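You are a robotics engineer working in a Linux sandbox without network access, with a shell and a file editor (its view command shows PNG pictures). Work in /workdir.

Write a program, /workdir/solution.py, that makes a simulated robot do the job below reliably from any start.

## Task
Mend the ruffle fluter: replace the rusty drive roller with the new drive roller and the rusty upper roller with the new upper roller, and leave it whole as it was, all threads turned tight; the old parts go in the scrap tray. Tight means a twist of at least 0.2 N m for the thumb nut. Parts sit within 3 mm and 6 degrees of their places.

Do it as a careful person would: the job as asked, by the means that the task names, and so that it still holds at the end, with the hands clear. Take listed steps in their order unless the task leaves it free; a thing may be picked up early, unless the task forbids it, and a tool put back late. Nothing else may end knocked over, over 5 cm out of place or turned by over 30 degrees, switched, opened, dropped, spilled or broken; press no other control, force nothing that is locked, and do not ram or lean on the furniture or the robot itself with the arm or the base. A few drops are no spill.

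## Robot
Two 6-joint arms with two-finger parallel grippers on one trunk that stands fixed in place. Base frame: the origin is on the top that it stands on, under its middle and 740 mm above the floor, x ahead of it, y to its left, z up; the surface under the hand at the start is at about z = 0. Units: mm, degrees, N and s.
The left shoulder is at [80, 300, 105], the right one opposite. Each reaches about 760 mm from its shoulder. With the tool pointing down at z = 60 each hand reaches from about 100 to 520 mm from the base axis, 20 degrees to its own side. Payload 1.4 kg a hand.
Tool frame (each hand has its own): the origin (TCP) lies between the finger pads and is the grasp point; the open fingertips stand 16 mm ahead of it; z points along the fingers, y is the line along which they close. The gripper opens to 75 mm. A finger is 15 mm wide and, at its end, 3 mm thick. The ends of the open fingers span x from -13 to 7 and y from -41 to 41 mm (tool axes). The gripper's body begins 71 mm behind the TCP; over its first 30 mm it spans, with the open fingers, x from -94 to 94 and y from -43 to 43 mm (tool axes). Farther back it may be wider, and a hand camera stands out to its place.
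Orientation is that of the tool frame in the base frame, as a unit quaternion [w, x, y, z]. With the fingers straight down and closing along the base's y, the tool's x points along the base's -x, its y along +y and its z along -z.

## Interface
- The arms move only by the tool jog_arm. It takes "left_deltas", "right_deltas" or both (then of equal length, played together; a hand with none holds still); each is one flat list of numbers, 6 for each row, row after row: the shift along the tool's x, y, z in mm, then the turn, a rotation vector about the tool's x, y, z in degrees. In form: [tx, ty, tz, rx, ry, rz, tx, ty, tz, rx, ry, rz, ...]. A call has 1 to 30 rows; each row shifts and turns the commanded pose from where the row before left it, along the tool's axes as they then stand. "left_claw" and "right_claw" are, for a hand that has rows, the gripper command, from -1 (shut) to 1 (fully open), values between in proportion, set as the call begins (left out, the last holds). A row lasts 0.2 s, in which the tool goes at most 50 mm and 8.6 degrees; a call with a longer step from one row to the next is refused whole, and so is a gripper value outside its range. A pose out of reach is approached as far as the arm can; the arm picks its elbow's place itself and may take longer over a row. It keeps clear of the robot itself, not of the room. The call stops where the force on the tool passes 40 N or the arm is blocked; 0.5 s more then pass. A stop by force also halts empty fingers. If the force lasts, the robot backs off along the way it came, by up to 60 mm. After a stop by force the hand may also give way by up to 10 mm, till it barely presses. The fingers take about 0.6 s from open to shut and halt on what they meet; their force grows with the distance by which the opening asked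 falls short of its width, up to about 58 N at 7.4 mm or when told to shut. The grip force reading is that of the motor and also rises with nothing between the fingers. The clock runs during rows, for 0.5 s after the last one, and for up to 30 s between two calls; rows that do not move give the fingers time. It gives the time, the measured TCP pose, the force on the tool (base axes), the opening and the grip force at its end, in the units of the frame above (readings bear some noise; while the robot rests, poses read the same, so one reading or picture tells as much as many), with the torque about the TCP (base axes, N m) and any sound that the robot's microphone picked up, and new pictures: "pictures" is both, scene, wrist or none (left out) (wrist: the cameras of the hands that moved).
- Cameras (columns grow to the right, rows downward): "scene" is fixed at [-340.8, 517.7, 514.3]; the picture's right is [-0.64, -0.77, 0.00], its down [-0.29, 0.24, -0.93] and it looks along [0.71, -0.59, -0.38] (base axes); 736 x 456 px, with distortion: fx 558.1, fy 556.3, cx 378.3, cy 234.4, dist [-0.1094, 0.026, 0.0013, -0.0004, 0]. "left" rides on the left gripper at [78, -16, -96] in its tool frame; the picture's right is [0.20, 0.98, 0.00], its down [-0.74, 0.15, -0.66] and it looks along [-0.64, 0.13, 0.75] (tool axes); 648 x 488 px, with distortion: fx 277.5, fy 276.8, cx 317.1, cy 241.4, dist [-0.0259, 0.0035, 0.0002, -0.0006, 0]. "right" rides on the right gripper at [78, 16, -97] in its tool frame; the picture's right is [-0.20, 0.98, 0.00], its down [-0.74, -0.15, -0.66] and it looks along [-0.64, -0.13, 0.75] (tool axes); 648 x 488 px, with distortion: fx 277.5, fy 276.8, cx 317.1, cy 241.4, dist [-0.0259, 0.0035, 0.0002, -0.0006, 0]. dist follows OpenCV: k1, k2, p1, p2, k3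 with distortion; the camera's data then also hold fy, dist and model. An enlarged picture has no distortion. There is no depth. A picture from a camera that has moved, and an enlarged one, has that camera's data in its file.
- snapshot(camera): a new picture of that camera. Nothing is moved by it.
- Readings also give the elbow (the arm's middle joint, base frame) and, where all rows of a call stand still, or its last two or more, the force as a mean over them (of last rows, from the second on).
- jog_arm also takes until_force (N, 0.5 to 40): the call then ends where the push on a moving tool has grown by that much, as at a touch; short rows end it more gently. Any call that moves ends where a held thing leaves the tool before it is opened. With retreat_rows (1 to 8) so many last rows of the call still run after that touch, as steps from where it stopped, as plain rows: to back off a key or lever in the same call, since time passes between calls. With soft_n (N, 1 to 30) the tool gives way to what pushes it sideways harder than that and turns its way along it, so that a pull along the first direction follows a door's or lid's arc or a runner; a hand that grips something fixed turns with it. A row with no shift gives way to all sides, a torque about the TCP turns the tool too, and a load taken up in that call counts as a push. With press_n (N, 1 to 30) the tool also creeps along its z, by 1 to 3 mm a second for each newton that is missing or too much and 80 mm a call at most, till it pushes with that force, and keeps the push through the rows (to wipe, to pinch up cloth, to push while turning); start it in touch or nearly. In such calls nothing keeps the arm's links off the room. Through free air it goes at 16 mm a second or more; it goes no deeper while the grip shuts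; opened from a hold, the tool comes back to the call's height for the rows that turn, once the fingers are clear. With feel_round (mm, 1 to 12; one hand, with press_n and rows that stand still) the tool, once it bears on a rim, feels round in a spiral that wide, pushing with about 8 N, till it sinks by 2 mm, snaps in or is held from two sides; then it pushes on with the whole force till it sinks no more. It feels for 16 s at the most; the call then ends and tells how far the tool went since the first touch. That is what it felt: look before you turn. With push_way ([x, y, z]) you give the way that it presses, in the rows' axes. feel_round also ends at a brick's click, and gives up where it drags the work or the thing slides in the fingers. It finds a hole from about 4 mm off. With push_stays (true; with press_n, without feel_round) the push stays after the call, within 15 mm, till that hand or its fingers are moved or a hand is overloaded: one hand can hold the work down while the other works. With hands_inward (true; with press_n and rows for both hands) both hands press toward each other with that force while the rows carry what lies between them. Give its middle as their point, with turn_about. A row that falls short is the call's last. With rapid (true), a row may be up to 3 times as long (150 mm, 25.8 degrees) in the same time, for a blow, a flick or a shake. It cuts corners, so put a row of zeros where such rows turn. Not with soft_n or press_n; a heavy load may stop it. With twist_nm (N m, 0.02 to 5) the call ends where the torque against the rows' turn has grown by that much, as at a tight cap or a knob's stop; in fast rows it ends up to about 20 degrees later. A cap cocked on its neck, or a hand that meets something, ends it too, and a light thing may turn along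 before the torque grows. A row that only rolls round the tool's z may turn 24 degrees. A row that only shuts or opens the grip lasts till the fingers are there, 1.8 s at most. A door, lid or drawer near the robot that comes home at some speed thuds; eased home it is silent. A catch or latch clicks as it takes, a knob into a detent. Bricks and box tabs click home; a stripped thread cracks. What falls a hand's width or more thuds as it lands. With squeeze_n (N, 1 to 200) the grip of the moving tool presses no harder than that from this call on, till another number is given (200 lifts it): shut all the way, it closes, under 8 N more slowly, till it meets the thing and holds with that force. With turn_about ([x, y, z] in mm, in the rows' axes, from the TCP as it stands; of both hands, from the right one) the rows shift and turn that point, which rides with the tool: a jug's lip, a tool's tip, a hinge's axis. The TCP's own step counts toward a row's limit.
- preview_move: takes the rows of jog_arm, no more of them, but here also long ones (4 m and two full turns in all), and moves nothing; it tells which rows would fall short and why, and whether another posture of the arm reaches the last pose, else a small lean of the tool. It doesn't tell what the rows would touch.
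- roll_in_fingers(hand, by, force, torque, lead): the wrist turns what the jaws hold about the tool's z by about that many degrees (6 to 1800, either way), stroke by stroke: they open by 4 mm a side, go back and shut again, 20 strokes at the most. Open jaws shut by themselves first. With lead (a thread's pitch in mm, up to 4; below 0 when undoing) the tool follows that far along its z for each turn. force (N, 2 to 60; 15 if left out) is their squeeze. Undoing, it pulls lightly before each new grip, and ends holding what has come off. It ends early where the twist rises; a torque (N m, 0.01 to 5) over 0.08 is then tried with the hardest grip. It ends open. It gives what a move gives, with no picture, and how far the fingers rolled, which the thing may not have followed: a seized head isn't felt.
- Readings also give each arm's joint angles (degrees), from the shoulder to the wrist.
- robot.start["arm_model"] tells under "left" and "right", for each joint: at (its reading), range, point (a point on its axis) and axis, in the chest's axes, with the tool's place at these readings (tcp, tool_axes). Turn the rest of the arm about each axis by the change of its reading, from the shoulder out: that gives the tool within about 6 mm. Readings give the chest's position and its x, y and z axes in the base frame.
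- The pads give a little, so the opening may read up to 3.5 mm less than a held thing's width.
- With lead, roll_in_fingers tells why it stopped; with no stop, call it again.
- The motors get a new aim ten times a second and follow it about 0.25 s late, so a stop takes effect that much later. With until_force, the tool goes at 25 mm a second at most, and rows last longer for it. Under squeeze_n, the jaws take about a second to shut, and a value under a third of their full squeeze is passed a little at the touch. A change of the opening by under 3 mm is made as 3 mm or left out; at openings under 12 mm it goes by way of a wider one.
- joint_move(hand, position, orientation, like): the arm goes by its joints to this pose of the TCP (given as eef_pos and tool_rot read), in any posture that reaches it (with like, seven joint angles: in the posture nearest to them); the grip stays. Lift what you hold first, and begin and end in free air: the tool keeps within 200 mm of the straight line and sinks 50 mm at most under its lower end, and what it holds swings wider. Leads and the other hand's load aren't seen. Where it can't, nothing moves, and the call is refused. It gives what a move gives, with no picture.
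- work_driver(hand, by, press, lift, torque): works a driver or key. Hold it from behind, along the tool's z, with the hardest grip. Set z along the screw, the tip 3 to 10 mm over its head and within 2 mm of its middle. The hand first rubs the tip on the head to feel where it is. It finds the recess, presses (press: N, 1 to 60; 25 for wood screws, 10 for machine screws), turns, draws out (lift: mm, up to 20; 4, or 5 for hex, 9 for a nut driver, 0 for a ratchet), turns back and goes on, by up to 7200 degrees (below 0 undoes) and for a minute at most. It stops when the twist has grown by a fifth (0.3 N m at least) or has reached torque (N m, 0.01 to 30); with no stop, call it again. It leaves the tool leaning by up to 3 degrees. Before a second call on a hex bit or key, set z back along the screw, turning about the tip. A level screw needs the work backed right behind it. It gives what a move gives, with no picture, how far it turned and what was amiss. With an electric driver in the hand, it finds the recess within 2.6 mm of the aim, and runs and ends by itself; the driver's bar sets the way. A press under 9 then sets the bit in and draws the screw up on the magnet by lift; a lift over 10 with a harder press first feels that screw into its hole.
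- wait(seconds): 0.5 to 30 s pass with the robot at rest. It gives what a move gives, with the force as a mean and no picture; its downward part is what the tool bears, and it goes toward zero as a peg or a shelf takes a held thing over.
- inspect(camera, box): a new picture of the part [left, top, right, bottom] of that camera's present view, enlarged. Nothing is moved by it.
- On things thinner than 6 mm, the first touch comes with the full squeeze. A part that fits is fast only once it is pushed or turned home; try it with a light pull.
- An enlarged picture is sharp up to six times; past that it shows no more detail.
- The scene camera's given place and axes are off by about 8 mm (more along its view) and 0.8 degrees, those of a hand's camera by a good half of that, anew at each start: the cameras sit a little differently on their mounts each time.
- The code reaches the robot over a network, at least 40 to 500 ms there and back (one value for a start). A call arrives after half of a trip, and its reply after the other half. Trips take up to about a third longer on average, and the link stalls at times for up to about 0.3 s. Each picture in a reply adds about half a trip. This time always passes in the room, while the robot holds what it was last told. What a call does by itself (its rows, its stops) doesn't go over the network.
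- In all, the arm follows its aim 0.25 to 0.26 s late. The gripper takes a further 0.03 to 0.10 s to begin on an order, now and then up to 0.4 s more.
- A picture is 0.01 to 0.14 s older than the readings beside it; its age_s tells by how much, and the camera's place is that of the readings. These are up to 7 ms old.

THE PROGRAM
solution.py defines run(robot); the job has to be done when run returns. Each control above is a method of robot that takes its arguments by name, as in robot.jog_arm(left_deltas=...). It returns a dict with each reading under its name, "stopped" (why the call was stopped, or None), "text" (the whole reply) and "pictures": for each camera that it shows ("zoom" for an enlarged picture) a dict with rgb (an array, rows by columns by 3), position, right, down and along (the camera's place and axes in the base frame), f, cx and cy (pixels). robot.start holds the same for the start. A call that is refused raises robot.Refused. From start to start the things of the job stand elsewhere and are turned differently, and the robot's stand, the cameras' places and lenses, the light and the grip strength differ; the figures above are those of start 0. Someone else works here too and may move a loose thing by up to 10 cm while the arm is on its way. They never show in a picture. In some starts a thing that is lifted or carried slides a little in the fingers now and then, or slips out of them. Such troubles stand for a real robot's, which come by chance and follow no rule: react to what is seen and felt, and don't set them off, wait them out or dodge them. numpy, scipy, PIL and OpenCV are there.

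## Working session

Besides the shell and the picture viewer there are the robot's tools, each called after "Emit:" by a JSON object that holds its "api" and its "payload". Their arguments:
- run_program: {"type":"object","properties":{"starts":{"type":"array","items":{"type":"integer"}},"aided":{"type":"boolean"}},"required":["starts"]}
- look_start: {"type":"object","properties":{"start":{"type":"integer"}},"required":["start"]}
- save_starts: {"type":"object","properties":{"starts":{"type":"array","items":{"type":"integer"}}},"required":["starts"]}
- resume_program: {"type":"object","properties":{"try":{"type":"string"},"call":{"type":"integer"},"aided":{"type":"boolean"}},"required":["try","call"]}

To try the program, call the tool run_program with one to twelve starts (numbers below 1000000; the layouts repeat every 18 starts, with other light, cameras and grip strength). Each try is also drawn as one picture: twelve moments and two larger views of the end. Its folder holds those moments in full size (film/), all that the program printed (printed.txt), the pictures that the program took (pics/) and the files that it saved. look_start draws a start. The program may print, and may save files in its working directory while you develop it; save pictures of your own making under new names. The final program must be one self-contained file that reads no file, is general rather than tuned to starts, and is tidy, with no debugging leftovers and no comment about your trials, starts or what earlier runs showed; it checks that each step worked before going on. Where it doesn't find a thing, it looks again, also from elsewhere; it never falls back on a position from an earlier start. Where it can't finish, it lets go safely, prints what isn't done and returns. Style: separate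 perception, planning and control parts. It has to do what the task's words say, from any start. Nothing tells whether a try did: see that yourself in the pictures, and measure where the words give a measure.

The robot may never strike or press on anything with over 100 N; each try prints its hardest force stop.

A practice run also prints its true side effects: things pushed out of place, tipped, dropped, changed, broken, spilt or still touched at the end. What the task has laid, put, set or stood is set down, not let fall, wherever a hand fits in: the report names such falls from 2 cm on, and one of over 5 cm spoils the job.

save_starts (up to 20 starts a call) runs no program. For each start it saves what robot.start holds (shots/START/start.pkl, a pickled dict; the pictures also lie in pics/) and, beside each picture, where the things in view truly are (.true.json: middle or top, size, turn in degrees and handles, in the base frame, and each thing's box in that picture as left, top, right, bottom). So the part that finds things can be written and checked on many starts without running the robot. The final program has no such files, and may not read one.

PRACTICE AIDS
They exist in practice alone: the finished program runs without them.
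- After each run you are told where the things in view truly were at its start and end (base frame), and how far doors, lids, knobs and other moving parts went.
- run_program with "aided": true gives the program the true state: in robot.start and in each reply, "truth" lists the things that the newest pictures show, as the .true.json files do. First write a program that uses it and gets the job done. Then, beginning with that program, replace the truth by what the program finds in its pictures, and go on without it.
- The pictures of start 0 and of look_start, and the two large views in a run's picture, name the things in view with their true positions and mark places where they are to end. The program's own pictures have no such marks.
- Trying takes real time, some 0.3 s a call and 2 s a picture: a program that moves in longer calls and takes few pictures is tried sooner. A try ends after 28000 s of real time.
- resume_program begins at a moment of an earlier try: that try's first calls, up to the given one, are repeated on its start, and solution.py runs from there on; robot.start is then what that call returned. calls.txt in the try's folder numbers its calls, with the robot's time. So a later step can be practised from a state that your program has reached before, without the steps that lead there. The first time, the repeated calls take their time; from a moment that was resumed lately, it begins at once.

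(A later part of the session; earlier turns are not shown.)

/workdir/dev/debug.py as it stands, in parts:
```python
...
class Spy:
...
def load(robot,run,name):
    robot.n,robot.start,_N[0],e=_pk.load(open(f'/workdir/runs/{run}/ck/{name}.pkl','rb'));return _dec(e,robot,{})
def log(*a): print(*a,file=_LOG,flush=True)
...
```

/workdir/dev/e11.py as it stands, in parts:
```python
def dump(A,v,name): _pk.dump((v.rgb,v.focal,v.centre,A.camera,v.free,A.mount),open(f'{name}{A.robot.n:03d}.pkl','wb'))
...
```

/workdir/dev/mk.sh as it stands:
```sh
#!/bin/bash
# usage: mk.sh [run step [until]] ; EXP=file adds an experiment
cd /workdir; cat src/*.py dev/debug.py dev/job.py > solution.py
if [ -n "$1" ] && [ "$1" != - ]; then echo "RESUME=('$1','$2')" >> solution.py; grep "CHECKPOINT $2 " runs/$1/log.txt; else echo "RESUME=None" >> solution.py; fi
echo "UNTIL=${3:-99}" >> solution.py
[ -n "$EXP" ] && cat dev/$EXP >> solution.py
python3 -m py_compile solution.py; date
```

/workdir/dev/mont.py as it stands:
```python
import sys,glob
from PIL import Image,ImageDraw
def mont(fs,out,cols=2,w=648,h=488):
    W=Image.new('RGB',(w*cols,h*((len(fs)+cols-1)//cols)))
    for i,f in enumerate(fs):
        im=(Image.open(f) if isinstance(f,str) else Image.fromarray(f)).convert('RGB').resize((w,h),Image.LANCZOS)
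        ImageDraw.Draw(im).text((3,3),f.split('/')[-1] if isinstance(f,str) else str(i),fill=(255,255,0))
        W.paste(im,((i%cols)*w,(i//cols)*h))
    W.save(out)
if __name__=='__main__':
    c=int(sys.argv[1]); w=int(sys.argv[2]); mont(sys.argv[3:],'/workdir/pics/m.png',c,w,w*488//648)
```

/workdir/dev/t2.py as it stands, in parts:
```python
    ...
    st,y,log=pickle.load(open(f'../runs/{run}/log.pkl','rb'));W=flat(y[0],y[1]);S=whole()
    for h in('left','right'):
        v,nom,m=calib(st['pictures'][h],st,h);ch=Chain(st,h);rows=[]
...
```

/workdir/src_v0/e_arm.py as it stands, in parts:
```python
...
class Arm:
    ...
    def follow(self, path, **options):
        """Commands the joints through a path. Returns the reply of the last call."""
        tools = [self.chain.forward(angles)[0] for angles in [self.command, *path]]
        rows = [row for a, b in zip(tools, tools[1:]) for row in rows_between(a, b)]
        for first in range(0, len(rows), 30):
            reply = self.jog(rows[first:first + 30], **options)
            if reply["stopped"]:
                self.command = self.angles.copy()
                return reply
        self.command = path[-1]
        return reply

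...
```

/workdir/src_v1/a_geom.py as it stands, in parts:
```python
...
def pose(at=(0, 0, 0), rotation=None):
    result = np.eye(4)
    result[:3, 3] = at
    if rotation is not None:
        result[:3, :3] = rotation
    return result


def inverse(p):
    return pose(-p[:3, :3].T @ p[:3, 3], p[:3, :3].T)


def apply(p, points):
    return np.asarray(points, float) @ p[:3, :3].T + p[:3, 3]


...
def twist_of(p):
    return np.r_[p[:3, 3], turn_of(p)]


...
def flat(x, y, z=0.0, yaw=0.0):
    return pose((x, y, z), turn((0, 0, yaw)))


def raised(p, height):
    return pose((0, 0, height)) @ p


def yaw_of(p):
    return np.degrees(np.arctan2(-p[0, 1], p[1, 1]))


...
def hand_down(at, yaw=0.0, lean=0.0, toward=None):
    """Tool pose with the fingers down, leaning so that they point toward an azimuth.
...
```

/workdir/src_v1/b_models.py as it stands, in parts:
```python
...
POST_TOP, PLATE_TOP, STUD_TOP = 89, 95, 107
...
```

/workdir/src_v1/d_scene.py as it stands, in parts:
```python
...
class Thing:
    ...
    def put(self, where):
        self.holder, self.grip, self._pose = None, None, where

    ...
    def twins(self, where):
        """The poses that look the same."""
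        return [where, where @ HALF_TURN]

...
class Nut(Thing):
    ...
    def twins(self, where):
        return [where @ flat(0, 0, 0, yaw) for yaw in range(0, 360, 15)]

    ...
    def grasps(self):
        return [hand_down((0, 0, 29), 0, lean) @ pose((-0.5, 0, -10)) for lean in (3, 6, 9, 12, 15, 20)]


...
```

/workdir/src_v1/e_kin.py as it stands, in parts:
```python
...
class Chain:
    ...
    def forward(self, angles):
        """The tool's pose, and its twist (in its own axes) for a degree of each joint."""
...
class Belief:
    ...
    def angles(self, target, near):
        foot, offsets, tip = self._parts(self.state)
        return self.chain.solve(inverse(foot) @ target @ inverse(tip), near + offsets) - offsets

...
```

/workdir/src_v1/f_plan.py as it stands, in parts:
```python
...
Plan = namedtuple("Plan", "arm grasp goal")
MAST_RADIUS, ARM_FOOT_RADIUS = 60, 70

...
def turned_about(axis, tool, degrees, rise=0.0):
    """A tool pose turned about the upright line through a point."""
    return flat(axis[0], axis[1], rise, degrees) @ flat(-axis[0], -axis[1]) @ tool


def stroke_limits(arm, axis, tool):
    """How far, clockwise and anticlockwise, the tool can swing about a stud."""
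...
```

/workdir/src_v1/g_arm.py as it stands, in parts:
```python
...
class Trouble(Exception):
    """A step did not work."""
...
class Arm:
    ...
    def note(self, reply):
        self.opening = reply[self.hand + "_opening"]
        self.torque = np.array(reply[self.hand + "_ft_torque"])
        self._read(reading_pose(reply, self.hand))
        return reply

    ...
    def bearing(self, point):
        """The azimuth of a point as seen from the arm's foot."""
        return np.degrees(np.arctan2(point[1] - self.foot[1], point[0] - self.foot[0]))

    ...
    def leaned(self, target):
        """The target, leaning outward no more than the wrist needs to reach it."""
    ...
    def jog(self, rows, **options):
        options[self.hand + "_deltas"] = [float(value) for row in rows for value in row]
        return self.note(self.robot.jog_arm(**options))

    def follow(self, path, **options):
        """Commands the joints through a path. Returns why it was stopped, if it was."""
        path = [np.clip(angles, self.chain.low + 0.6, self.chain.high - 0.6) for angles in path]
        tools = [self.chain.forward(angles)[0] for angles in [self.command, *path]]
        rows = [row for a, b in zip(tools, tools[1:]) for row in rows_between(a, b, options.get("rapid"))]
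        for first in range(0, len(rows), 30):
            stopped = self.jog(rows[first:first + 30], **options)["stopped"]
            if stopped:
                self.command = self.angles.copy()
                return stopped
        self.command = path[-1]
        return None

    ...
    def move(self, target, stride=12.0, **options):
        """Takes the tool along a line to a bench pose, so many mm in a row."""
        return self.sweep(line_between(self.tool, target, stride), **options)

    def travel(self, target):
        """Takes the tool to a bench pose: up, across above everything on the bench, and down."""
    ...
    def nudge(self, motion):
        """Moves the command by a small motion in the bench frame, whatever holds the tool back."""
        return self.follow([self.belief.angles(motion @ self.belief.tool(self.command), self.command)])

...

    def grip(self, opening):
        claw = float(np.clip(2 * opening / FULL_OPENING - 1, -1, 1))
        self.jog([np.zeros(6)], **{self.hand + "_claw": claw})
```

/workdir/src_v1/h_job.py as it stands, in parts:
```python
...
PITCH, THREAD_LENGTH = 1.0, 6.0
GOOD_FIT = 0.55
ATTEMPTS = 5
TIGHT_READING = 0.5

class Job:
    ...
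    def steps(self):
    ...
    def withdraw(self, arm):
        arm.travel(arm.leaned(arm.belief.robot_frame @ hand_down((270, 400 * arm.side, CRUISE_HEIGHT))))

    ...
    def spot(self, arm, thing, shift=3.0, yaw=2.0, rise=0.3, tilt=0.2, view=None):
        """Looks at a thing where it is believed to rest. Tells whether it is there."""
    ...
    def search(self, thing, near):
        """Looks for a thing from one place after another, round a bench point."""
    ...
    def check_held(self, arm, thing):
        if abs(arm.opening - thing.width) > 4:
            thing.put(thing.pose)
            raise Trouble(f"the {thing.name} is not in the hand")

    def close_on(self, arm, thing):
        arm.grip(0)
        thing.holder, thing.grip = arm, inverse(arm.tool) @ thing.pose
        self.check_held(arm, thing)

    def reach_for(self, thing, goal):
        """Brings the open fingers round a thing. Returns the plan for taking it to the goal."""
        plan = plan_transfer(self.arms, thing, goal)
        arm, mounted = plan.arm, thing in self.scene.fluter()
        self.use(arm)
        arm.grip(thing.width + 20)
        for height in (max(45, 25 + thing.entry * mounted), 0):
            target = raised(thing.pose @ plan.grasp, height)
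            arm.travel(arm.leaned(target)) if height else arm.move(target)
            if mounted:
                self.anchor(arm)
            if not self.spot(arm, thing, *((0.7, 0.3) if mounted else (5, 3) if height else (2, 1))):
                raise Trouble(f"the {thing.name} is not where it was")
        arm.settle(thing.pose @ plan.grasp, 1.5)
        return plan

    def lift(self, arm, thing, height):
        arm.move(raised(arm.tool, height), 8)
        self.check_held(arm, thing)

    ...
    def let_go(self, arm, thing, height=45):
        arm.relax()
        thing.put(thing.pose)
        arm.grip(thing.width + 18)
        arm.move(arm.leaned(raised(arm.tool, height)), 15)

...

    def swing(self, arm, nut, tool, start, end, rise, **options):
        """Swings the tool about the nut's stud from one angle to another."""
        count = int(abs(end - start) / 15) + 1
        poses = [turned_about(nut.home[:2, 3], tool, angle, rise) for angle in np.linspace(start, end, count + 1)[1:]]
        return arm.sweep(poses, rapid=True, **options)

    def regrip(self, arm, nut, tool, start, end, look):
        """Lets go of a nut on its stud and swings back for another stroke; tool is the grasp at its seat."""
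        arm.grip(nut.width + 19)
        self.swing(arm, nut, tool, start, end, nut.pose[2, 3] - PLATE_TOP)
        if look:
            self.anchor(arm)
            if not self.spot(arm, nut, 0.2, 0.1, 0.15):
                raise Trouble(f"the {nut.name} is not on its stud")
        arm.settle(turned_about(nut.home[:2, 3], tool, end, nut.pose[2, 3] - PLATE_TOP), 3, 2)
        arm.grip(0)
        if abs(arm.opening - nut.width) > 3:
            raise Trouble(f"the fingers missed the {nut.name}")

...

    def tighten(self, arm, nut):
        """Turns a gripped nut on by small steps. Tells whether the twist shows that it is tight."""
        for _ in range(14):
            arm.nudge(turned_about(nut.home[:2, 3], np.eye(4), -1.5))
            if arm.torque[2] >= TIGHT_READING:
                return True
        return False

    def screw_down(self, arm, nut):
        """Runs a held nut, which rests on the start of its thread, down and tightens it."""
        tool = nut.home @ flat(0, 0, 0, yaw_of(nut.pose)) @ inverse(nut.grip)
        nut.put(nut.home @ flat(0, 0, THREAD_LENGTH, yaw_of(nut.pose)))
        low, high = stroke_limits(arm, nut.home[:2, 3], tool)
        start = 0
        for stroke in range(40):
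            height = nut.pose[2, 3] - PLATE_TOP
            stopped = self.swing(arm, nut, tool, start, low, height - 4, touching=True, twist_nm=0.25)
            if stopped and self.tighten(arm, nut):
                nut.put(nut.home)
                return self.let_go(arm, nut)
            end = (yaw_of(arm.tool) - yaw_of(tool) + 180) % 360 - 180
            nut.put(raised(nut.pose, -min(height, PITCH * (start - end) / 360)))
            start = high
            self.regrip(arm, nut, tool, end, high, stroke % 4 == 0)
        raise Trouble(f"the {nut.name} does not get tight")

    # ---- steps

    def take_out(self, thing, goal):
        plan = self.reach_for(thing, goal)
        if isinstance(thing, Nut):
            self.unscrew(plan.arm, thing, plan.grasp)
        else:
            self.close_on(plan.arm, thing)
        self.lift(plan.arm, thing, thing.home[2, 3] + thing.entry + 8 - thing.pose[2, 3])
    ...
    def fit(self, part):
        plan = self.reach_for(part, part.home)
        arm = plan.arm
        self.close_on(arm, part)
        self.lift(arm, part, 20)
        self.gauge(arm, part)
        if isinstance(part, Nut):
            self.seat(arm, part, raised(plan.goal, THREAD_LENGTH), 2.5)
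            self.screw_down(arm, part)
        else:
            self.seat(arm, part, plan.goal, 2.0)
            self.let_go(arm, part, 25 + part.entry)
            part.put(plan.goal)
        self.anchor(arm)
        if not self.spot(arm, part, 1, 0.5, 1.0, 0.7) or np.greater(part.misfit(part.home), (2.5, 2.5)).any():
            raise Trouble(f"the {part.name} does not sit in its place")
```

```bash
cd /workdir && cat > dev/x4.py <<'E'
def run(robot):
    R=Spy(robot);job=Job(R);L,A=job.arms
    for a in job.arms: job.withdraw(a)
    A.travel(A.leaned(hand_down((280,-130,180),30,8)))
    here=A.chain.forward(A.command)[0];out=[]
    import re
    def sweep(tag,p0,p1,rot):
        poses=[pose(np.r_[p0[:2],150],rot(p0)),pose(p0,rot(p0))]+[pose(p0+(p1-p0)*k/28,rot(p0+(p1-p0)*k/28)) for k in range(1,29)]
        rows=[twist_of(inverse(a)@b) for a,b in zip([here,*poses],poses)]
        try: o=robot.preview_move(right_deltas=[float(v) for r in rows for v in r])
        except robot.Refused as e: log(tag,'refused',e);return
        out.append((tag,poses,o['text']));log(tag,o['text'][:600].replace('\n',' | '))
    for z in (25,60):
      for lean,tw in ((0,0),(30,90),(30,-90),(30,180),(30,0)):
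        for rel in (-100,-50,0,50,100):
            if lean and (z==60 or abs(rel)==50): continue
            rot=lambda p:hand_down(p,A.bearing(p)+rel,lean,A.bearing(p)+tw)[:3,:3]
            for az in (20,70):
                d=np.array([np.cos(np.radians(az)),np.sin(np.radians(az)),0]);f=np.array([60,-300,z])
                sweep(('foot',z,lean,tw,rel,az),f+270*d,f+60*d,rot)
            for az in (-45,0,40):
                d=np.array([np.cos(np.radians(az)),np.sin(np.radians(az)),0]);f=np.array([0,0,z])
                sweep(('mast',z,lean,tw,rel,az),f+240*d,f+30*d,rot)
    _pk.dump(out,open('prev.pkl','wb'))
E
EXP=x4.py dev/mk.sh -
```

```text
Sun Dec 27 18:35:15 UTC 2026
```

Emit:
{"api": "run_program", "payload": {"starts": [6], "aided": true}}

```text
start 6: the program ran to its end; ended at 41 s after 113 calls; force stops 0; side effects: none; picture: runs/021_start6/film.png
truly, at the start (base frame, mm): new drive roller middle [290.0, 249.0, 35.0], turned -167.0 degrees; new upper roller middle [366.0, 277.0, 35.0], turned -167.0 degrees; fluter yoke middle [310.0, 0.0, 101.0], turned -90.0 degrees; thumb nut middle [289.0, 74.0, 112.0], turned -90.0 degrees; thumb nut middle [331.0, -74.0, 112.0], turned -90.0 degrees; rusty drive roller middle [310.0, -10.0, 52.0], turned 179.0 degrees; rusty upper roller middle [310.0, 0.0, 80.0], turned -177.0 degrees; scrap tray top [310.0, -290.0, 4.0], turned -90.0 degrees; roller cradle middle [326.0, 268.0, 19.0], turned -77.0 degrees; scrap tray middle [310.0, -290.0, 15.0], turned -90.0 degrees; leaflet middle [559.0, 47.0, 133.0], turned -95.0 degrees; fabric remnant middle [345.0, 610.0, 15.0], turned -88.0 degrees; fabric remnant middle [345.0, -610.0, 15.0], turned -93.0 degrees; fabric remnant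 middle [625.0, 610.0, 15.0], turned -91.0 degrees; fabric remnant middle [625.0, -610.0, 15.0], turned -87.0 degrees
truly, at the end (base frame, mm): new drive roller middle [290.0, 249.0, 35.0], turned -167.0 degrees; new upper roller middle [366.0, 277.0, 35.0], turned -167.0 degrees; fluter yoke middle [310.0, 0.0, 101.0], turned -90.0 degrees; thumb nut middle [289.0, 74.0, 112.0], turned -90.0 degrees; thumb nut middle [331.0, -74.0, 112.0], turned -90.0 degrees; rusty drive roller middle [310.0, -10.0, 52.0], turned 179.0 degrees; rusty upper roller middle [310.0, 0.0, 80.0], turned -177.0 degrees; scrap tray top [310.0, -290.0, 4.0], turned -90.0 degrees; roller cradle middle [326.0, 268.0, 19.0], turned -77.0 degrees; scrap tray middle [310.0, -290.0, 15.0], turned -90.0 degrees; fabric remnant middle [345.0, 610.0, 15.0], turned -88.0 degrees; leaflet middle [559.0, 47.0, 133.0], turned -95.0 degrees; fabric remnant middle [625.0, 610.0, 15.0], turned -91.0 degrees
```

```bash
cd /workdir && tail -n +6 runs/021_start6/log.txt | cut -c1-420 | head -12; python3 - <<'E'
import sys;sys.path.insert(0,'dev')
from lib import *
import re
out=pickle.load(open('runs/021_start6/prev.pkl','rb'))
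for tag,poses,text in out:
    m=re.search(r'row (\d+): ([^;]*);',text)
    c=np.array([60,-300]) if tag[0]=='foot' else np.zeros(2)
    if m: r=int(m.group(1));print(tag,r,round(np.linalg.norm(poses[r-1][:2,3]-c)),m.group(2)[:60])
    else: print(tag,text[:100])
E
```

```text
('foot', 25, 0, 0, -100, 20) right hand would fall short: row 21, 22, 23, 24, 25, 26, 27, 28, 29, 30 (row 21: the arm would meet the robot's body; short by 8.0 mm and 0.0 degrees; no clear posture reaches the last pose from here)
('foot', 25, 0, 0, -100, 70) right hand would fall short: row 17, 18, 19, 20, 21, 22, 23, 24, 25, 26, 27, 28, 29, 30 (row 17: the arm would meet the robot's body; short by 5.0 mm and 0.0 degrees; no clear posture reaches the last pose from here)
('mast', 25, 0, 0, -100, -45) right hand would fall short: row 21, 22, 23, 24, 25, 26, 27, 28, 29, 30 (row 21: the arm would meet the robot's body; short by 7.0 mm and 1.0 degrees; no clear posture reaches the last pose from here)
('mast', 25, 0, 0, -100, 0) right hand would fall short: row 26, 27, 28, 29, 30 (row 26: the arm would meet the robot's body; short by 11.0 mm and 2.0 degrees; no clear posture reaches the last pose from here)
('mast', 25, 0, 0, -100, 40) right hand would fall short: row 1, 2, 23, 24, 25, 26, 27, 28, 29, 30 (row 1: joint 4 at its end (1 is at the shoulder); short by 118.0 mm and 22.0 degrees; no clear posture reaches the last pose from here)
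('foot', 25, 0, 0, -50, 20) right hand would fall short: row 25, 26, 27, 28, 29, 30 (row 25: the arm would meet the robot's body; short by 9.0 mm and 0.0 degrees; no clear posture reaches the last pose from here)
('foot', 25, 0, 0, -50, 70) right hand would fall short: row 24, 25, 26, 27, 28, 29, 30 (row 24: the arm would meet the robot's body; short by 7.0 mm and 0.0 degrees; no clear posture reaches the last pose from here)
('mast', 25, 0, 0, -50, -45) right hand would fall short: row 21, 22, 23, 24, 25, 26, 27, 28, 29, 30 (row 21: the arm would meet the robot's body; short by 6.0 mm and 1.0 degrees; no clear posture reaches the last pose from here)
('mast', 25, 0, 0, -50, 0) right hand would fall short: row 25, 26, 27, 28, 29, 30 (row 25: the arm would meet the robot's body; short by 10.0 mm and 2.0 degrees; no clear posture reaches the last pose from here)
('mast', 25, 0, 0, -50, 40) right hand would fall short: row 1, 2, 20, 21, 22, 23, 24, 25, 26, 27, 28, 29, 30 (row 1: joint 4 at its end (1 is at the shoulder); short by 143.0 mm and 5.0 degrees; no clear posture reaches the last pose from here)
('foot', 25, 0, 0, 0, 20) right hand would fall short: row 17, 18, 19, 20, 21, 22, 23, 24, 25, 26, 27, 28, 29, 30 (row 17: the arm would meet the robot's body; short by 5.0 mm and 0.0 degrees; no clear posture reaches the last pose from here)
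('foot', 25, 0, 0, 0, 70) right hand would fall short: row 17, 18, 19, 20, 21, 22, 23, 24, 25, 26, 27, 28, 29, 30 (row 17: the arm would meet the robot's body; short by 5.0 mm and 0.0 degrees; no clear posture reaches the last pose from here)
('foot', 25, 0, 0, -100, 20) 21 127 the arm would meet the robot's body
('foot', 25, 0, 0, -100, 70) 17 158 the arm would meet the robot's body
('mast', 25, 0, 0, -100, -45) 21 98 the arm would meet the robot's body
('mast', 25, 0, 0, -100, 0) 26 60 the arm would meet the robot's body
('mast', 25, 0, 0, -100, 40) 1 240 joint 4 at its end (1 is at the shoulder)
('foot', 25, 0, 0, -50, 20) 25 97 the arm would meet the robot's body
('foot', 25, 0, 0, -50, 70) 24 105 the arm would meet the robot's body
('mast', 25, 0, 0, -50, -45) 21 98 the arm would meet the robot's body
('mast', 25, 0, 0, -50, 0) 25 68 the arm would meet the robot's body
('mast', 25, 0, 0, -50, 40) 1 240 joint 4 at its end (1 is at the shoulder)
('foot', 25, 0, 0, 0, 20) 17 157 the arm would meet the robot's body
('foot', 25, 0, 0, 0, 70) 17 158 the arm would meet the robot's body
('mast', 25, 0, 0, 0, -45) 19 112 the arm would meet the robot's body
('mast', 25, 0, 0, 0, 0) 21 98 the arm would meet the robot's body
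('mast', 25, 0, 0, 0, 40) 1 240 joint 4 at its end (1 is at the shoulder)
('foot', 25, 0, 0, 50, 20) 24 105 the arm would meet the robot's body
('foot', 25, 0, 0, 50, 70) 18 150 the arm would meet the robot's body
('mast', 25, 0, 0, 50, -45) 18 120 the arm would meet the robot's body
('mast', 25, 0, 0, 50, 0) 18 120 the arm would meet the robot's body
('mast', 25, 0, 0, 50, 40) 1 240 joint 4 at its end (1 is at the shoulder)
('foot', 25, 0, 0, 100, 20) 21 127 the arm would meet the robot's body
('foot', 25, 0, 0, 100, 70) 16 165 the arm would meet the robot's body
('mast', 25, 0, 0, 100, -45) 17 127 the arm would meet the robot's body
('mast', 25, 0, 0, 100, 0) 18 120 the arm would meet the robot's body
('mast', 25, 0, 0, 100, 40) 1 240 joint 4 at its end (1 is at the shoulder)
('foot', 25, 30, 90, -100, 20) 23 112 the arm would meet the robot's body
('foot', 25, 30, 90, -100, 70) 1 270 joint 4 at its end (1 is at the shoulder)
('mast', 25, 30, 90, -100, -45) 1 240 joint 4 at its end (1 is at the shoulder)
('mast', 25, 30, 90, -100, 0) 1 240 joint 4 at its end (1 is at the shoulder)
('mast', 25, 30, 90, -100, 40) 1 240 joint 4 at its end (1 is at the shoulder)
('foot', 25, 30, 90, 0, 20) 18 150 the arm would meet the robot's body
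('foot', 25, 30, 90, 0, 70) 18 150 the arm would meet the robot's body
('mast', 25, 30, 90, 0, -45) 23 82 the arm would meet the robot's body
('mast', 25, 30, 90, 0, 0) 1 240 joint 4 at its end (1 is at the shoulder)
('mast', 25, 30, 90, 0, 40) 1 240 joint 4 at its end (1 is at the shoulder)
('foot', 25, 30, 90, 100, 20) 17 157 joint 6 at its end (1 is at the shoulder)
('foot', 25, 30, 90, 100, 70) 17 158 joint 6 at its end (1 is at the shoulder)
('mast', 25, 30, 90, 100, -45) 1 240 joint 4 at its end (1 is at the shoulder)
('mast', 25, 30, 90, 100, 0) 26 60 the arm would meet the robot's body
('mast', 25, 30, 90, 100, 40) 1 240 joint 4 at its end (1 is at the shoulder)
('foot', 25, 30, -90, -100, 20) 18 150 joint 6 at its end (1 is at the shoulder)
('foot', 25, 30, -90, -100, 70) 3 262 the arm would meet the robot's body
('mast', 25, 30, -90, -100, -45) 1 240 joint 4 at its end (1 is at the shoulder)
('mast', 25, 30, -90, -100, 0) 23 82 the arm would meet the robot's body
('mast', 25, 30, -90, -100, 40) 1 240 joint 4 at its end (1 is at the shoulder)
('foot', 25, 30, -90, 0, 20) 23 112 the arm would meet the robot's body
('foot', 25, 30, -90, 0, 70) 23 112 the arm would meet the robot's body
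('mast', 25, 30, -90, 0, -45) 14 150 the arm would meet the robot's body
('mast', 25, 30, -90, 0, 0) 1 240 joint 4 at its end (1 is at the shoulder)
('mast', 25, 30, -90, 0, 40) 1 240 joint 4 at its end (1 is at the shoulder)
('foot', 25, 30, -90, 100, 20) 1 270 joint 4 at its end (1 is at the shoulder)
('foot', 25, 30, -90, 100, 70) 2 270 the arm would meet the robot's body
('mast', 25, 30, -90, 100, -45) 1 240 joint 4 at its end (1 is at the shoulder)
('mast', 25, 30, -90, 100, 0) 1 240 joint 4 at its end (1 is at the shoulder)
('mast', 25, 30, -90, 100, 40) 1 240 joint 4 at its end (1 is at the shoulder)
('foot', 25, 30, 180, -100, 20) 1 270 joint 4 at its end (1 is at the shoulder)
('foot', 25, 30, 180, -100, 70) 1 270 joint 4 at its end (1 is at the shoulder)
('mast', 25, 30, 180, -100, -45) 1 240 joint 4 at its end (1 is at the shoulder)
('mast', 25, 30, 180, -100, 0) 1 240 joint 4 at its end (1 is at the shoulder)
('mast', 25, 30, 180, -100, 40) 1 240 joint 4 at its end (1 is at the shoulder)
('foot', 25, 30, 180, 0, 20) 1 270 joint 4 at its end (1 is at the shoulder)
('foot', 25, 30, 180, 0, 70) 1 270 joint 4 at its end (1 is at the shoulder)
('mast', 25, 30, 180, 0, -45) 1 240 joint 4 at its end (1 is at the shoulder)
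('mast', 25, 30, 180, 0, 0) 1 240 joint 4 at its end (1 is at the shoulder)
('mast', 25, 30, 180, 0, 40) 1 240 joint 4 at its end (1 is at the shoulder)
('foot', 25, 30, 180, 100, 20) 1 270 joint 4 at its end (1 is at the shoulder)
('foot', 25, 30, 180, 100, 70) 1 270 joint 4 at its end (1 is at the shoulder)
('mast', 25, 30, 180, 100, -45) 1 240 joint 4 at its end (1 is at the shoulder)
('mast', 25, 30, 180, 100, 0) 1 240 joint 4 at its end (1 is at the shoulder)
('mast', 25, 30, 180, 100, 40) 1 240 joint 4 at its end (1 is at the shoulder)
('foot', 25, 30, 0, -100, 20) 18 150 the arm would meet the robot's body
('foot', 25, 30, 0, -100, 70) 13 188 the arm would meet the robot's body
('mast', 25, 30, 0, -100, -45) 2 240 the arm would meet the robot's body
('mast', 25, 30, 0, -100, 0) 21 98 the arm would meet the robot's body
('mast', 25, 30, 0, -100, 40) 22 90 the arm would meet the robot's body
('foot', 25, 30, 0, 0, 20) 12 195 the arm would meet the robot's body
('foot', 25, 30, 0, 0, 70) 12 195 the arm would meet the robot's body
('mast', 25, 30, 0, 0, -45) 2 240 the arm would meet the robot's body
('mast', 25, 30, 0, 0, 0) 21 98 the arm would meet the robot's body
('mast', 25, 30, 0, 0, 40) 21 97 the arm would meet the robot's body
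('foot', 25, 30, 0, 100, 20) 16 165 the arm would meet the robot's body
('foot', 25, 30, 0, 100, 70) 12 195 the arm would meet the robot's body
('mast', 25, 30, 0, 100, -45) 2 240 the arm would meet the robot's body
('mast', 25, 30, 0, 100, 0) 17 128 the arm would meet the robot's body
('mast', 25, 30, 0, 100, 40) 10 180 the arm would meet the robot's body
('foot', 60, 0, 0, -100, 20) 21 127 the arm would meet the robot's body
('foot', 60, 0, 0, -100, 70) 19 142 the arm would meet the robot's body
('mast', 60, 0, 0, -100, -45) 22 90 the arm would meet the robot's body
('mast', 60, 0, 0, -100, 0) 27 52 the arm would meet the robot's body
('mast', 60, 0, 0, -100, 40) 1 240 joint 4 at its end (1 is at the shoulder)
('foot', 60, 0, 0, -50, 20) 25 97 the arm would meet the robot's body
('foot', 60, 0, 0, -50, 70) 24 105 the arm would meet the robot's body
('mast', 60, 0, 0, -50, -45) 22 90 the arm would meet the robot's body
('mast', 60, 0, 0, -50, 0) 25 68 the arm would meet the robot's body
('mast', 60, 0, 0, -50, 40) 1 240 joint 4 at its end (1 is at the shoulder)
('foot', 60, 0, 0, 0, 20) 19 142 the arm would meet the robot's body
('foot', 60, 0, 0, 0, 70) 19 142 the arm would meet the robot's body
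('mast', 60, 0, 0, 0, -45) 21 98 the arm would meet the robot's body
('mast', 60, 0, 0, 0, 0) 22 90 the arm would meet the robot's body
('mast', 60, 0, 0, 0, 40) 1 240 joint 4 at its end (1 is at the shoulder)
('foot', 60, 0, 0, 50, 20) 24 105 the arm would meet the robot's body
('foot', 60, 0, 0, 50, 70) 19 142 the arm would meet the robot's body
('mast', 60, 0, 0, 50, -45) 21 98 the arm would meet the robot's body
('mast', 60, 0, 0, 50, 0) 20 105 the arm would meet the robot's body
('mast', 60, 0, 0, 50, 40) 1 240 joint 4 at its end (1 is at the shoulder)
('foot', 60, 0, 0, 100, 20) 22 120 the arm would meet the robot's body
('foot', 60, 0, 0, 100, 70) 19 142 the arm would meet the robot's body
('mast', 60, 0, 0, 100, -45) 21 98 the arm would meet the robot's body
('mast', 60, 0, 0, 100, 0) 21 98 the arm would meet the robot's body
('mast', 60, 0, 0, 100, 40) 1 240 joint 4 at its end (1 is at the shoulder)
```

```bash
cd /workdir && python3 - <<'E'
import re
def sub(path,a,b):
    s=open(path).read();assert s.count(a)==1,(path,a,s.count(a));open(path,'w').write(s.replace(a,b))
sub('src/g_arm.py','''            stopped = self.jog(rows[first:first + 30], **options)["stopped"]
            if stopped:
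                self.command = self.angles.copy()
                return stopped
''','''            reply = self.jog(rows[first:first + 30], **options)
            if reply["stopped"] or "out of reach" in reply["text"]:
                self.command = self.angles.copy()
                return reply["stopped"] or "out of reach"
''')
sub('src/g_arm.py','''    def grip(self, opening):''','''    def steady_twist(self):
        """The torque on the tool about the upright, as a mean at rest."""
        return self.note(self.robot.wait(seconds=0.5))[self.hand + "_ft_torque"][2]

    def grip(self, opening):''')
sub('src/g_arm.py','''        self.torque = np.array(reply[self.hand + "_ft_torque"])
''','')
sub('src/d_scene.py','pose((-0.5, 0, -10))','pose((-0.5, 0, -11.5))')
sub('src/f_plan.py','MAST_RADIUS, ARM_FOOT_RADIUS = 60, 70','MAST_RADIUS, ARM_FOOT_RADIUS = 85, 145')
sub('src/h_job.py','TIGHT_READING = 0.5','TIGHT_READING = 0.42')
sub('src/h_job.py','''        arm.move(raised(arm.tool, height), 8)
''','''        arm.move(raised(arm.tool, max(0, height)), 8)
''')
sub('src/h_job.py','''        self.check_held(arm, thing)
        self.let_go(arm, thing)
        thing.put(goal)
''','''        self.check_held(arm, thing)
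        if thing.pose[2, 3] > goal[2, 3] + 8:
            raise Trouble(f"the {thing.name} does not get down")
        self.let_go(arm, thing)
        thing.put(goal)
''')
s=open('src/h_job.py').read()
a=s.index('    def tighten(');b=s.index('    # ---- steps')
s=s[:a]+'''    def tighten(self, arm, nut):
        """Turns a gripped nut on by small steps. Tells whether the twist shows that it is tight."""
        for _ in range(16):
            arm.nudge(turned_about(nut.home[:2, 3], np.eye(4), -2))
            if arm.steady_twist() >= TIGHT_READING:
                return True
        return False

    def screw_down(self, arm, nut, grasp):
        """Runs a held nut, which rests on the start of its thread, down and tightens it."""
        seated = nut.home @ flat(0, 0, 0, yaw_of(nut.pose))
        held, tool = seated @ inverse(nut.grip), seated @ grasp
        nut.put(raised(seated, THREAD_LENGTH))
        low, high = stroke_limits(arm, nut.home[:2, 3], tool)
        start = 0
        for stroke in range(40):
            height = nut.pose[2, 3] - PLATE_TOP
            press = 4 if height > THREAD_LENGTH - PITCH else 1
            stopped = self.swing(arm, nut, tool if stroke else held, start, low, height - press,
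                                 8 if height < PITCH else 15, touching=True, twist_nm=0.2)
            end = (yaw_of(arm.tool) - yaw_of(tool) + 180) % 360 - 180
            nut.put(raised(nut.pose, -min(height, PITCH * (start - end) / 360)))
            start = high / 2 if stopped else high
            self.regrip(arm, nut, tool, end, start, stopped or stroke % 4 == 2)
            if stopped and self.tighten(arm, nut):
                nut.put(nut.home)
                return self.let_go(arm, nut)
        raise Trouble(f"the {nut.name} does not get tight")

'''+s[b:]
open('src/h_job.py','w').write(s)
sub('src/h_job.py','def swing(self, arm, nut, tool, start, end, rise, **options):','def swing(self, arm, nut, tool, start, end, rise, pace=15, **options):')
sub('src/h_job.py','count = int(abs(end - start) / 15) + 1','count = int(abs(end - start) / pace) + 1')
sub('src/h_job.py','self.spot(arm, nut, 0.2, 0.1, 0.15)','self.spot(arm, nut, 0.2, 0.1, 0.5)')
sub('src/h_job.py','nut.pose[2, 3] - PLATE_TOP), 3, 2)','nut.pose[2, 3] - PLATE_TOP), 1.5 if look else 3, 2)')
sub('src/h_job.py','self.screw_down(arm, part)','self.screw_down(arm, part, inverse(part.twins(np.eye(4))[0]) @ plan.grasp)')
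sub('src/h_job.py','inverse(part.twins(np.eye(4))[0]) @ plan.grasp','plan.grasp')
sub('src/h_job.py','GOOD_FIT = 0.55','GOOD_FIT = 0.5')
E
sed -i 's/for h in/for h in/' dev/debug.py
python3 dev/t11.py 2>&1 | cut -c1-170; dev/mk.sh -
```

```text
0 [ 310. -100.] r6[-120, 133] r3[-100, -73] r5[-100, 10] r10 r10 l14 l14 r5 r6 r3 0.5 [[282.0, 211.0, 190.0], [269.0, -383.0, 190.0]]
1 [310. -50.] l6[-120, 133] r3[-100, -113] r5[-110, 10] r10 r10 l10 l10 r5 l6 r3 0.3 [[277.0, 256.0, 190.0], [270.0, -341.0, 190.0]]
2 [ 310. -100.] r6[-120, 133] r3[-100, -73] r5[-100, 10] r10 r10 l14 l14 r5 r6 r3 0.5 [[282.0, 211.0, 190.0], [269.0, -383.0, 190.0]]
3 [310. -50.] l6[-120, 93] r3[-100, -113] r5[-120, 10] r10 r10 l10 l10 r5 l6 r3 0.3 [[277.0, 256.0, 190.0], [270.0, -341.0, 190.0]]
4 [310.  50.] l3[-100, 113] r9[-120, -113] l5[-120, 0] r10 r10 l10 l10 l5 l3 r9 0.4 [[270.0, 342.0, 190.0], [277.0, -255.0, 190.0]]
5 [260. -50.] l3[-120, 133] r3[-110, -73] r5[-110, -10] r10 r10 l10 l10 r5 l3 r3 0.3 [[229.0, 258.0, 190.0], [214.0, -338.0, 190.0]]
6 [310.   0.] l3[-120, 133] r6[-120, -113] l5[-120, 10] r10 r10 l10 l10 l5 l3 r6 0.3 [[273.0, 299.0, 190.0], [273.0, -298.0, 190.0]]
7 [260.   0.] l3[-110, 123] r3[-120, -113] l5[-120, 0] r10 r10 l10 l10 l5 l3 r3 0.3 [[217.0, 300.0, 190.0], [217.0, -299.0, 190.0]]
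8 [310.   0.] l3[-120, 133] r6[-120, -113] l5[-120, 10] r10 r10 l10 l10 l5 l3 r6 0.3 [[273.0, 299.0, 190.0], [273.0, -298.0, 190.0]]
9 [310.   0.] l3[-160, 103] r6[-120, -113] l5[-100, 0] r10 r10 l10 l10 l5 l3 r6 0.3 [[273.0, 299.0, 190.0], [273.0, -298.0, 190.0]]
10 [260.  50.] l3[-110, 73] r6[-120, -113] l5[-110, 10] r10 r10 l10 l10 l5 l3 r6 0.4 [[213.0, 339.0, 190.0], [229.0, -257.0, 190.0]]
11 [310.   0.] l3[-120, 133] r6[-120, -113] l5[-120, 10] r10 r10 l10 l10 l5 l3 r6 0.4 [[273.0, 299.0, 190.0], [273.0, -298.0, 190.0]]
12 [260.  50.] l3[-110, 73] r6[-120, -113] l5[-110, 10] r10 r10 l10 l10 l5 l3 r6 0.4 [[213.0, 339.0, 190.0], [229.0, -257.0, 190.0]]
13 [310.   0.] l3[-120, 133] r6[-120, -113] l5[-120, 10] r10 r10 l10 l10 l5 l3 r6 0.4 [[273.0, 299.0, 190.0], [273.0, -298.0, 190.0]]
14 [310.   0.] l3[-120, 113] r6[-120, -113] l5[-120, 0] r10 r10 l10 l10 l5 l3 r6 0.3 [[273.0, 299.0, 190.0], [273.0, -298.0, 190.0]]
15 [310.  50.] l3[-110, 103] r9[-120, -113] l5[-110, 0] r10 r10 l10 l10 l5 l3 r9 0.4 [[270.0, 342.0, 190.0], [277.0, -255.0, 190.0]]
16 [ 260. -100.] r3[-120, 133] r3[-100, -33] r5[-110, 30] r10 r10 l10 l10 r5 r3 r3 0.3 [[235.0, 214.0, 190.0], [219.0, -380.0, 190.0]]
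17 [310.   0.] l3[-120, 133] r6[-120, -113] l5[-120, 10] r10 r10 l10 l10 l5 l3 r6 0.4 [[273.0, 299.0, 190.0], [273.0, -298.0, 190.0]]
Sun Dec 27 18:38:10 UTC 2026
```

```bash
cd /workdir && grep -c "out of reach" runs/018_start*/log.txt; grep -h "out of reach" runs/018_start[046]/log.txt | cut -c1-60,150-420 | head; cat > dev/t12.py <<'E'
from lib import *
import re
def hand_points(opening):
    pts=[]
    S=np.array([(-71,-94,30),(-60,-94,30),(-45,-68,19),(-13,-29,7),(16,-5,3)],float)
    for z in (16,11,5,-3,-13,-24,-36,-48,-60,-71):
        lo,th=np.interp(z,S[:,0],S[:,1]),np.interp(z,S[:,0],S[:,2])
        for x in np.linspace(lo,7.5,2+int((7.5-lo)/12)):
            for y in (0,th):
                pts+=[(x,s*(opening/2+y),z) for s in(-1,1)]
    pts+=[(x,y,z) for x in np.linspace(-94,94,11) for y in (-40,-13,13,40) for z in (-71,-110)]
    return np.array(pts)
H=hand_points(75)
out=pickle.load(open('runs/021_start6/prev.pkl','rb')) if 0 else pickle.load(open('/workdir/runs/021_start6/prev.pkl','rb'))
for tag,poses,text in out:
    m=re.search(r'row (\d+): ([^;]*);',text)
    if not m or 'body' not in m.group(2) or int(m.group(1))<4: continue
    c=np.array([60,-300]) if tag[0]=='foot' else np.zeros(2)
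    P=apply(poses[int(m.group(1))-2],H);d=np.linalg.norm(P[:,:2]-c,axis=1);k=d.argmin()
    w=apply(poses[int(m.group(1))-2],[(-44,0,-170)])[0]
    print(tag,'tool',round(np.linalg.norm(poses[int(m.group(1))-2][:2,3]-c)),'hand',round(d[k]),'z',round(P[k,2]),H[k].round(),'wrist',round(np.linalg.norm(w[:2]-c)))
E
cd dev && python3 t12.py
```

```text
runs/018_start0/log.txt:0
runs/018_start4/log.txt:0
runs/018_start5/log.txt:3
runs/018_start6/log.txt:0
('foot', 25, 0, 0, -100, 20) tool 135 hand 66 z 85 [-26. -68. -60.] wrist 135
('foot', 25, 0, 0, -100, 70) tool 165 hand 95 z 85 [-26. -68. -60.] wrist 163
('mast', 25, 0, 0, -100, -45) tool 105 hand 15 z 96 [ 94.  40. -71.] wrist 144
('mast', 25, 0, 0, -100, 0) tool 68 hand 9 z 96 [ 75. -13. -71.] wrist 111
('foot', 25, 0, 0, -50, 20) tool 105 hand 41 z 96 [ 75. -40. -71.] wrist 137
('foot', 25, 0, 0, -50, 70) tool 112 hand 46 z 96 [ 75. -40. -71.] wrist 145
('mast', 25, 0, 0, -50, -45) tool 105 hand 37 z 85 [  8.  68. -60.] wrist 120
('mast', 25, 0, 0, -50, 0) tool 75 hand 6 z 96 [ 56.  40. -71.] wrist 113
('foot', 25, 0, 0, 0, 20) tool 165 hand 72 z 96 [ 94.  13. -71.] wrist 209
('foot', 25, 0, 0, 0, 70) tool 165 hand 72 z 96 [ 94.  13. -71.] wrist 209
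('mast', 25, 0, 0, 0, -45) tool 120 hand 27 z 85 [-71.  68. -60.] wrist 99
('mast', 25, 0, 0, 0, 0) tool 105 hand 37 z 85 [  8.  68. -60.] wrist 120
('foot', 25, 0, 0, 50, 20) tool 112 hand 46 z 96 [ 75.  40. -71.] wrist 145
('foot', 25, 0, 0, 50, 70) tool 158 hand 81 z 96 [ 94.  40. -71.] wrist 189
('mast', 25, 0, 0, 50, -45) tool 127 hand 34 z 96 [-94.  13. -71.] wrist 84
('mast', 25, 0, 0, 50, 0) tool 128 hand 34 z 85 [-83.  68. -60.] wrist 107
('foot', 25, 0, 0, 100, 20) tool 135 hand 66 z 85 [-26.  68. -60.] wrist 135
('foot', 25, 0, 0, 100, 70) tool 172 hand 102 z 85 [-26.  68. -60.] wrist 170
('mast', 25, 0, 0, 100, -45) tool 135 hand 28 z 85 [-94. -68. -60.] wrist 109
('mast', 25, 0, 0, 100, 0) tool 128 hand 34 z 96 [-94.  13. -71.] wrist 84
('foot', 25, 30, 90, -100, 20) tool 120 hand 56 z 87 [  8. -68. -60.] wrist 166
('foot', 25, 30, 90, 0, 20) tool 157 hand 64 z 106 [ 94.  40. -71.] wrist 219
('foot', 25, 30, 90, 0, 70) tool 158 hand 64 z 106 [ 94.  40. -71.] wrist 219
('mast', 25, 30, 90, 0, -45) tool 90 hand 36 z 111 [-60.  68. -60.] wrist 151
('mast', 25, 30, 90, 100, 0) tool 68 hand 21 z 134 [-94. -13. -71.] wrist 115
('mast', 25, 30, -90, -100, 0) tool 90 hand 3 z 101 [  38.  -13. -110.] wrist 42
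('foot', 25, 30, -90, 0, 20) tool 120 hand 26 z 106 [ 94. -40. -71.] wrist 185
('foot', 25, 30, -90, 0, 70) tool 120 hand 26 z 106 [ 94. -40. -71.] wrist 185
('mast', 25, 30, -90, 0, -45) tool 158 hand 43 z 53 [-83.  68. -71.] wrist 62
('foot', 25, 30, 0, -100, 20) tool 157 hand 62 z 51 [-26. -68. -71.] wrist 79
('foot', 25, 30, 0, -100, 70) tool 195 hand 99 z 51 [-26. -68. -71.] wrist 112
('mast', 25, 30, 0, -100, 0) tool 105 hand 15 z 101 [ 94.  13. -71.] wrist 166
('mast', 25, 30, 0, -100, 40) tool 97 hand 11 z 72 [ 56. -40. -71.] wrist 118
('foot', 25, 30, 0, 0, 20) tool 203 hand 67 z 73 [  94.   13. -110.] wrist 156
('foot', 25, 30, 0, 0, 70) tool 202 hand 67 z 73 [  94.   13. -110.] wrist 156
('mast', 25, 30, 0, 0, 0) tool 105 hand 36 z 84 [-15.  68. -60.] wrist 108
('mast', 25, 30, 0, 0, 40) tool 105 hand 31 z 83 [  8.  68. -71.] wrist 81
('foot', 25, 30, 0, 100, 20) tool 172 hand 77 z 51 [-26.  68. -71.] wrist 92
('foot', 25, 30, 0, 100, 70) tool 202 hand 106 z 51 [-26.  68. -71.] wrist 119
('mast', 25, 30, 0, 100, 0) tool 135 hand 32 z 132 [ -94.  -40. -110.] wrist 106
('mast', 25, 30, 0, 100, 40) tool 187 hand 53 z 92 [ -94.   40. -110.] wrist 92
('foot', 60, 0, 0, -100, 20) tool 135 hand 66 z 120 [-26. -68. -60.] wrist 135
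('foot', 60, 0, 0, -100, 70) tool 150 hand 80 z 120 [-26. -68. -60.] wrist 149
('mast', 60, 0, 0, -100, -45) tool 98 hand 14 z 131 [ 75.  40. -71.] wrist 137
('mast', 60, 0, 0, -100, 0) tool 60 hand 4 z 131 [ 56. -13. -71.] wrist 104
('foot', 60, 0, 0, -50, 20) tool 105 hand 41 z 131 [ 75. -40. -71.] wrist 137
('foot', 60, 0, 0, -50, 70) tool 112 hand 46 z 131 [ 75. -40. -71.] wrist 145
('mast', 60, 0, 0, -50, -45) tool 98 hand 30 z 120 [  8.  68. -60.] wrist 112
('mast', 60, 0, 0, -50, 0) tool 75 hand 6 z 131 [ 56.  40. -71.] wrist 113
('foot', 60, 0, 0, 0, 20) tool 150 hand 57 z 131 [ 94.  13. -71.] wrist 194
('foot', 60, 0, 0, 0, 70) tool 150 hand 57 z 131 [ 94.  13. -71.] wrist 194
('mast', 60, 0, 0, 0, -45) tool 105 hand 11 z 120 [-71.  68. -60.] wrist 83
('mast', 60, 0, 0, 0, 0) tool 98 hand 30 z 120 [  8.  68. -60.] wrist 112
('foot', 60, 0, 0, 50, 20) tool 112 hand 46 z 131 [ 75.  40. -71.] wrist 145
('foot', 60, 0, 0, 50, 70) tool 150 hand 75 z 131 [ 94.  40. -71.] wrist 181
('mast', 60, 0, 0, 50, -45) tool 105 hand 15 z 131 [-94. -13. -71.] wrist 61
('mast', 60, 0, 0, 50, 0) tool 112 hand 19 z 120 [-71.  68. -60.] wrist 91
('foot', 60, 0, 0, 100, 20) tool 127 hand 58 z 120 [-26.  68. -60.] wrist 127
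('foot', 60, 0, 0, 100, 70) tool 150 hand 80 z 120 [-26.  68. -60.] wrist 149
('mast', 60, 0, 0, 100, -45) tool 105 hand 16 z 120 [-60. -68. -60.] wrist 85
('mast', 60, 0, 0, 100, 0) tool 105 hand 15 z 131 [-94. -13. -71.] wrist 61
```

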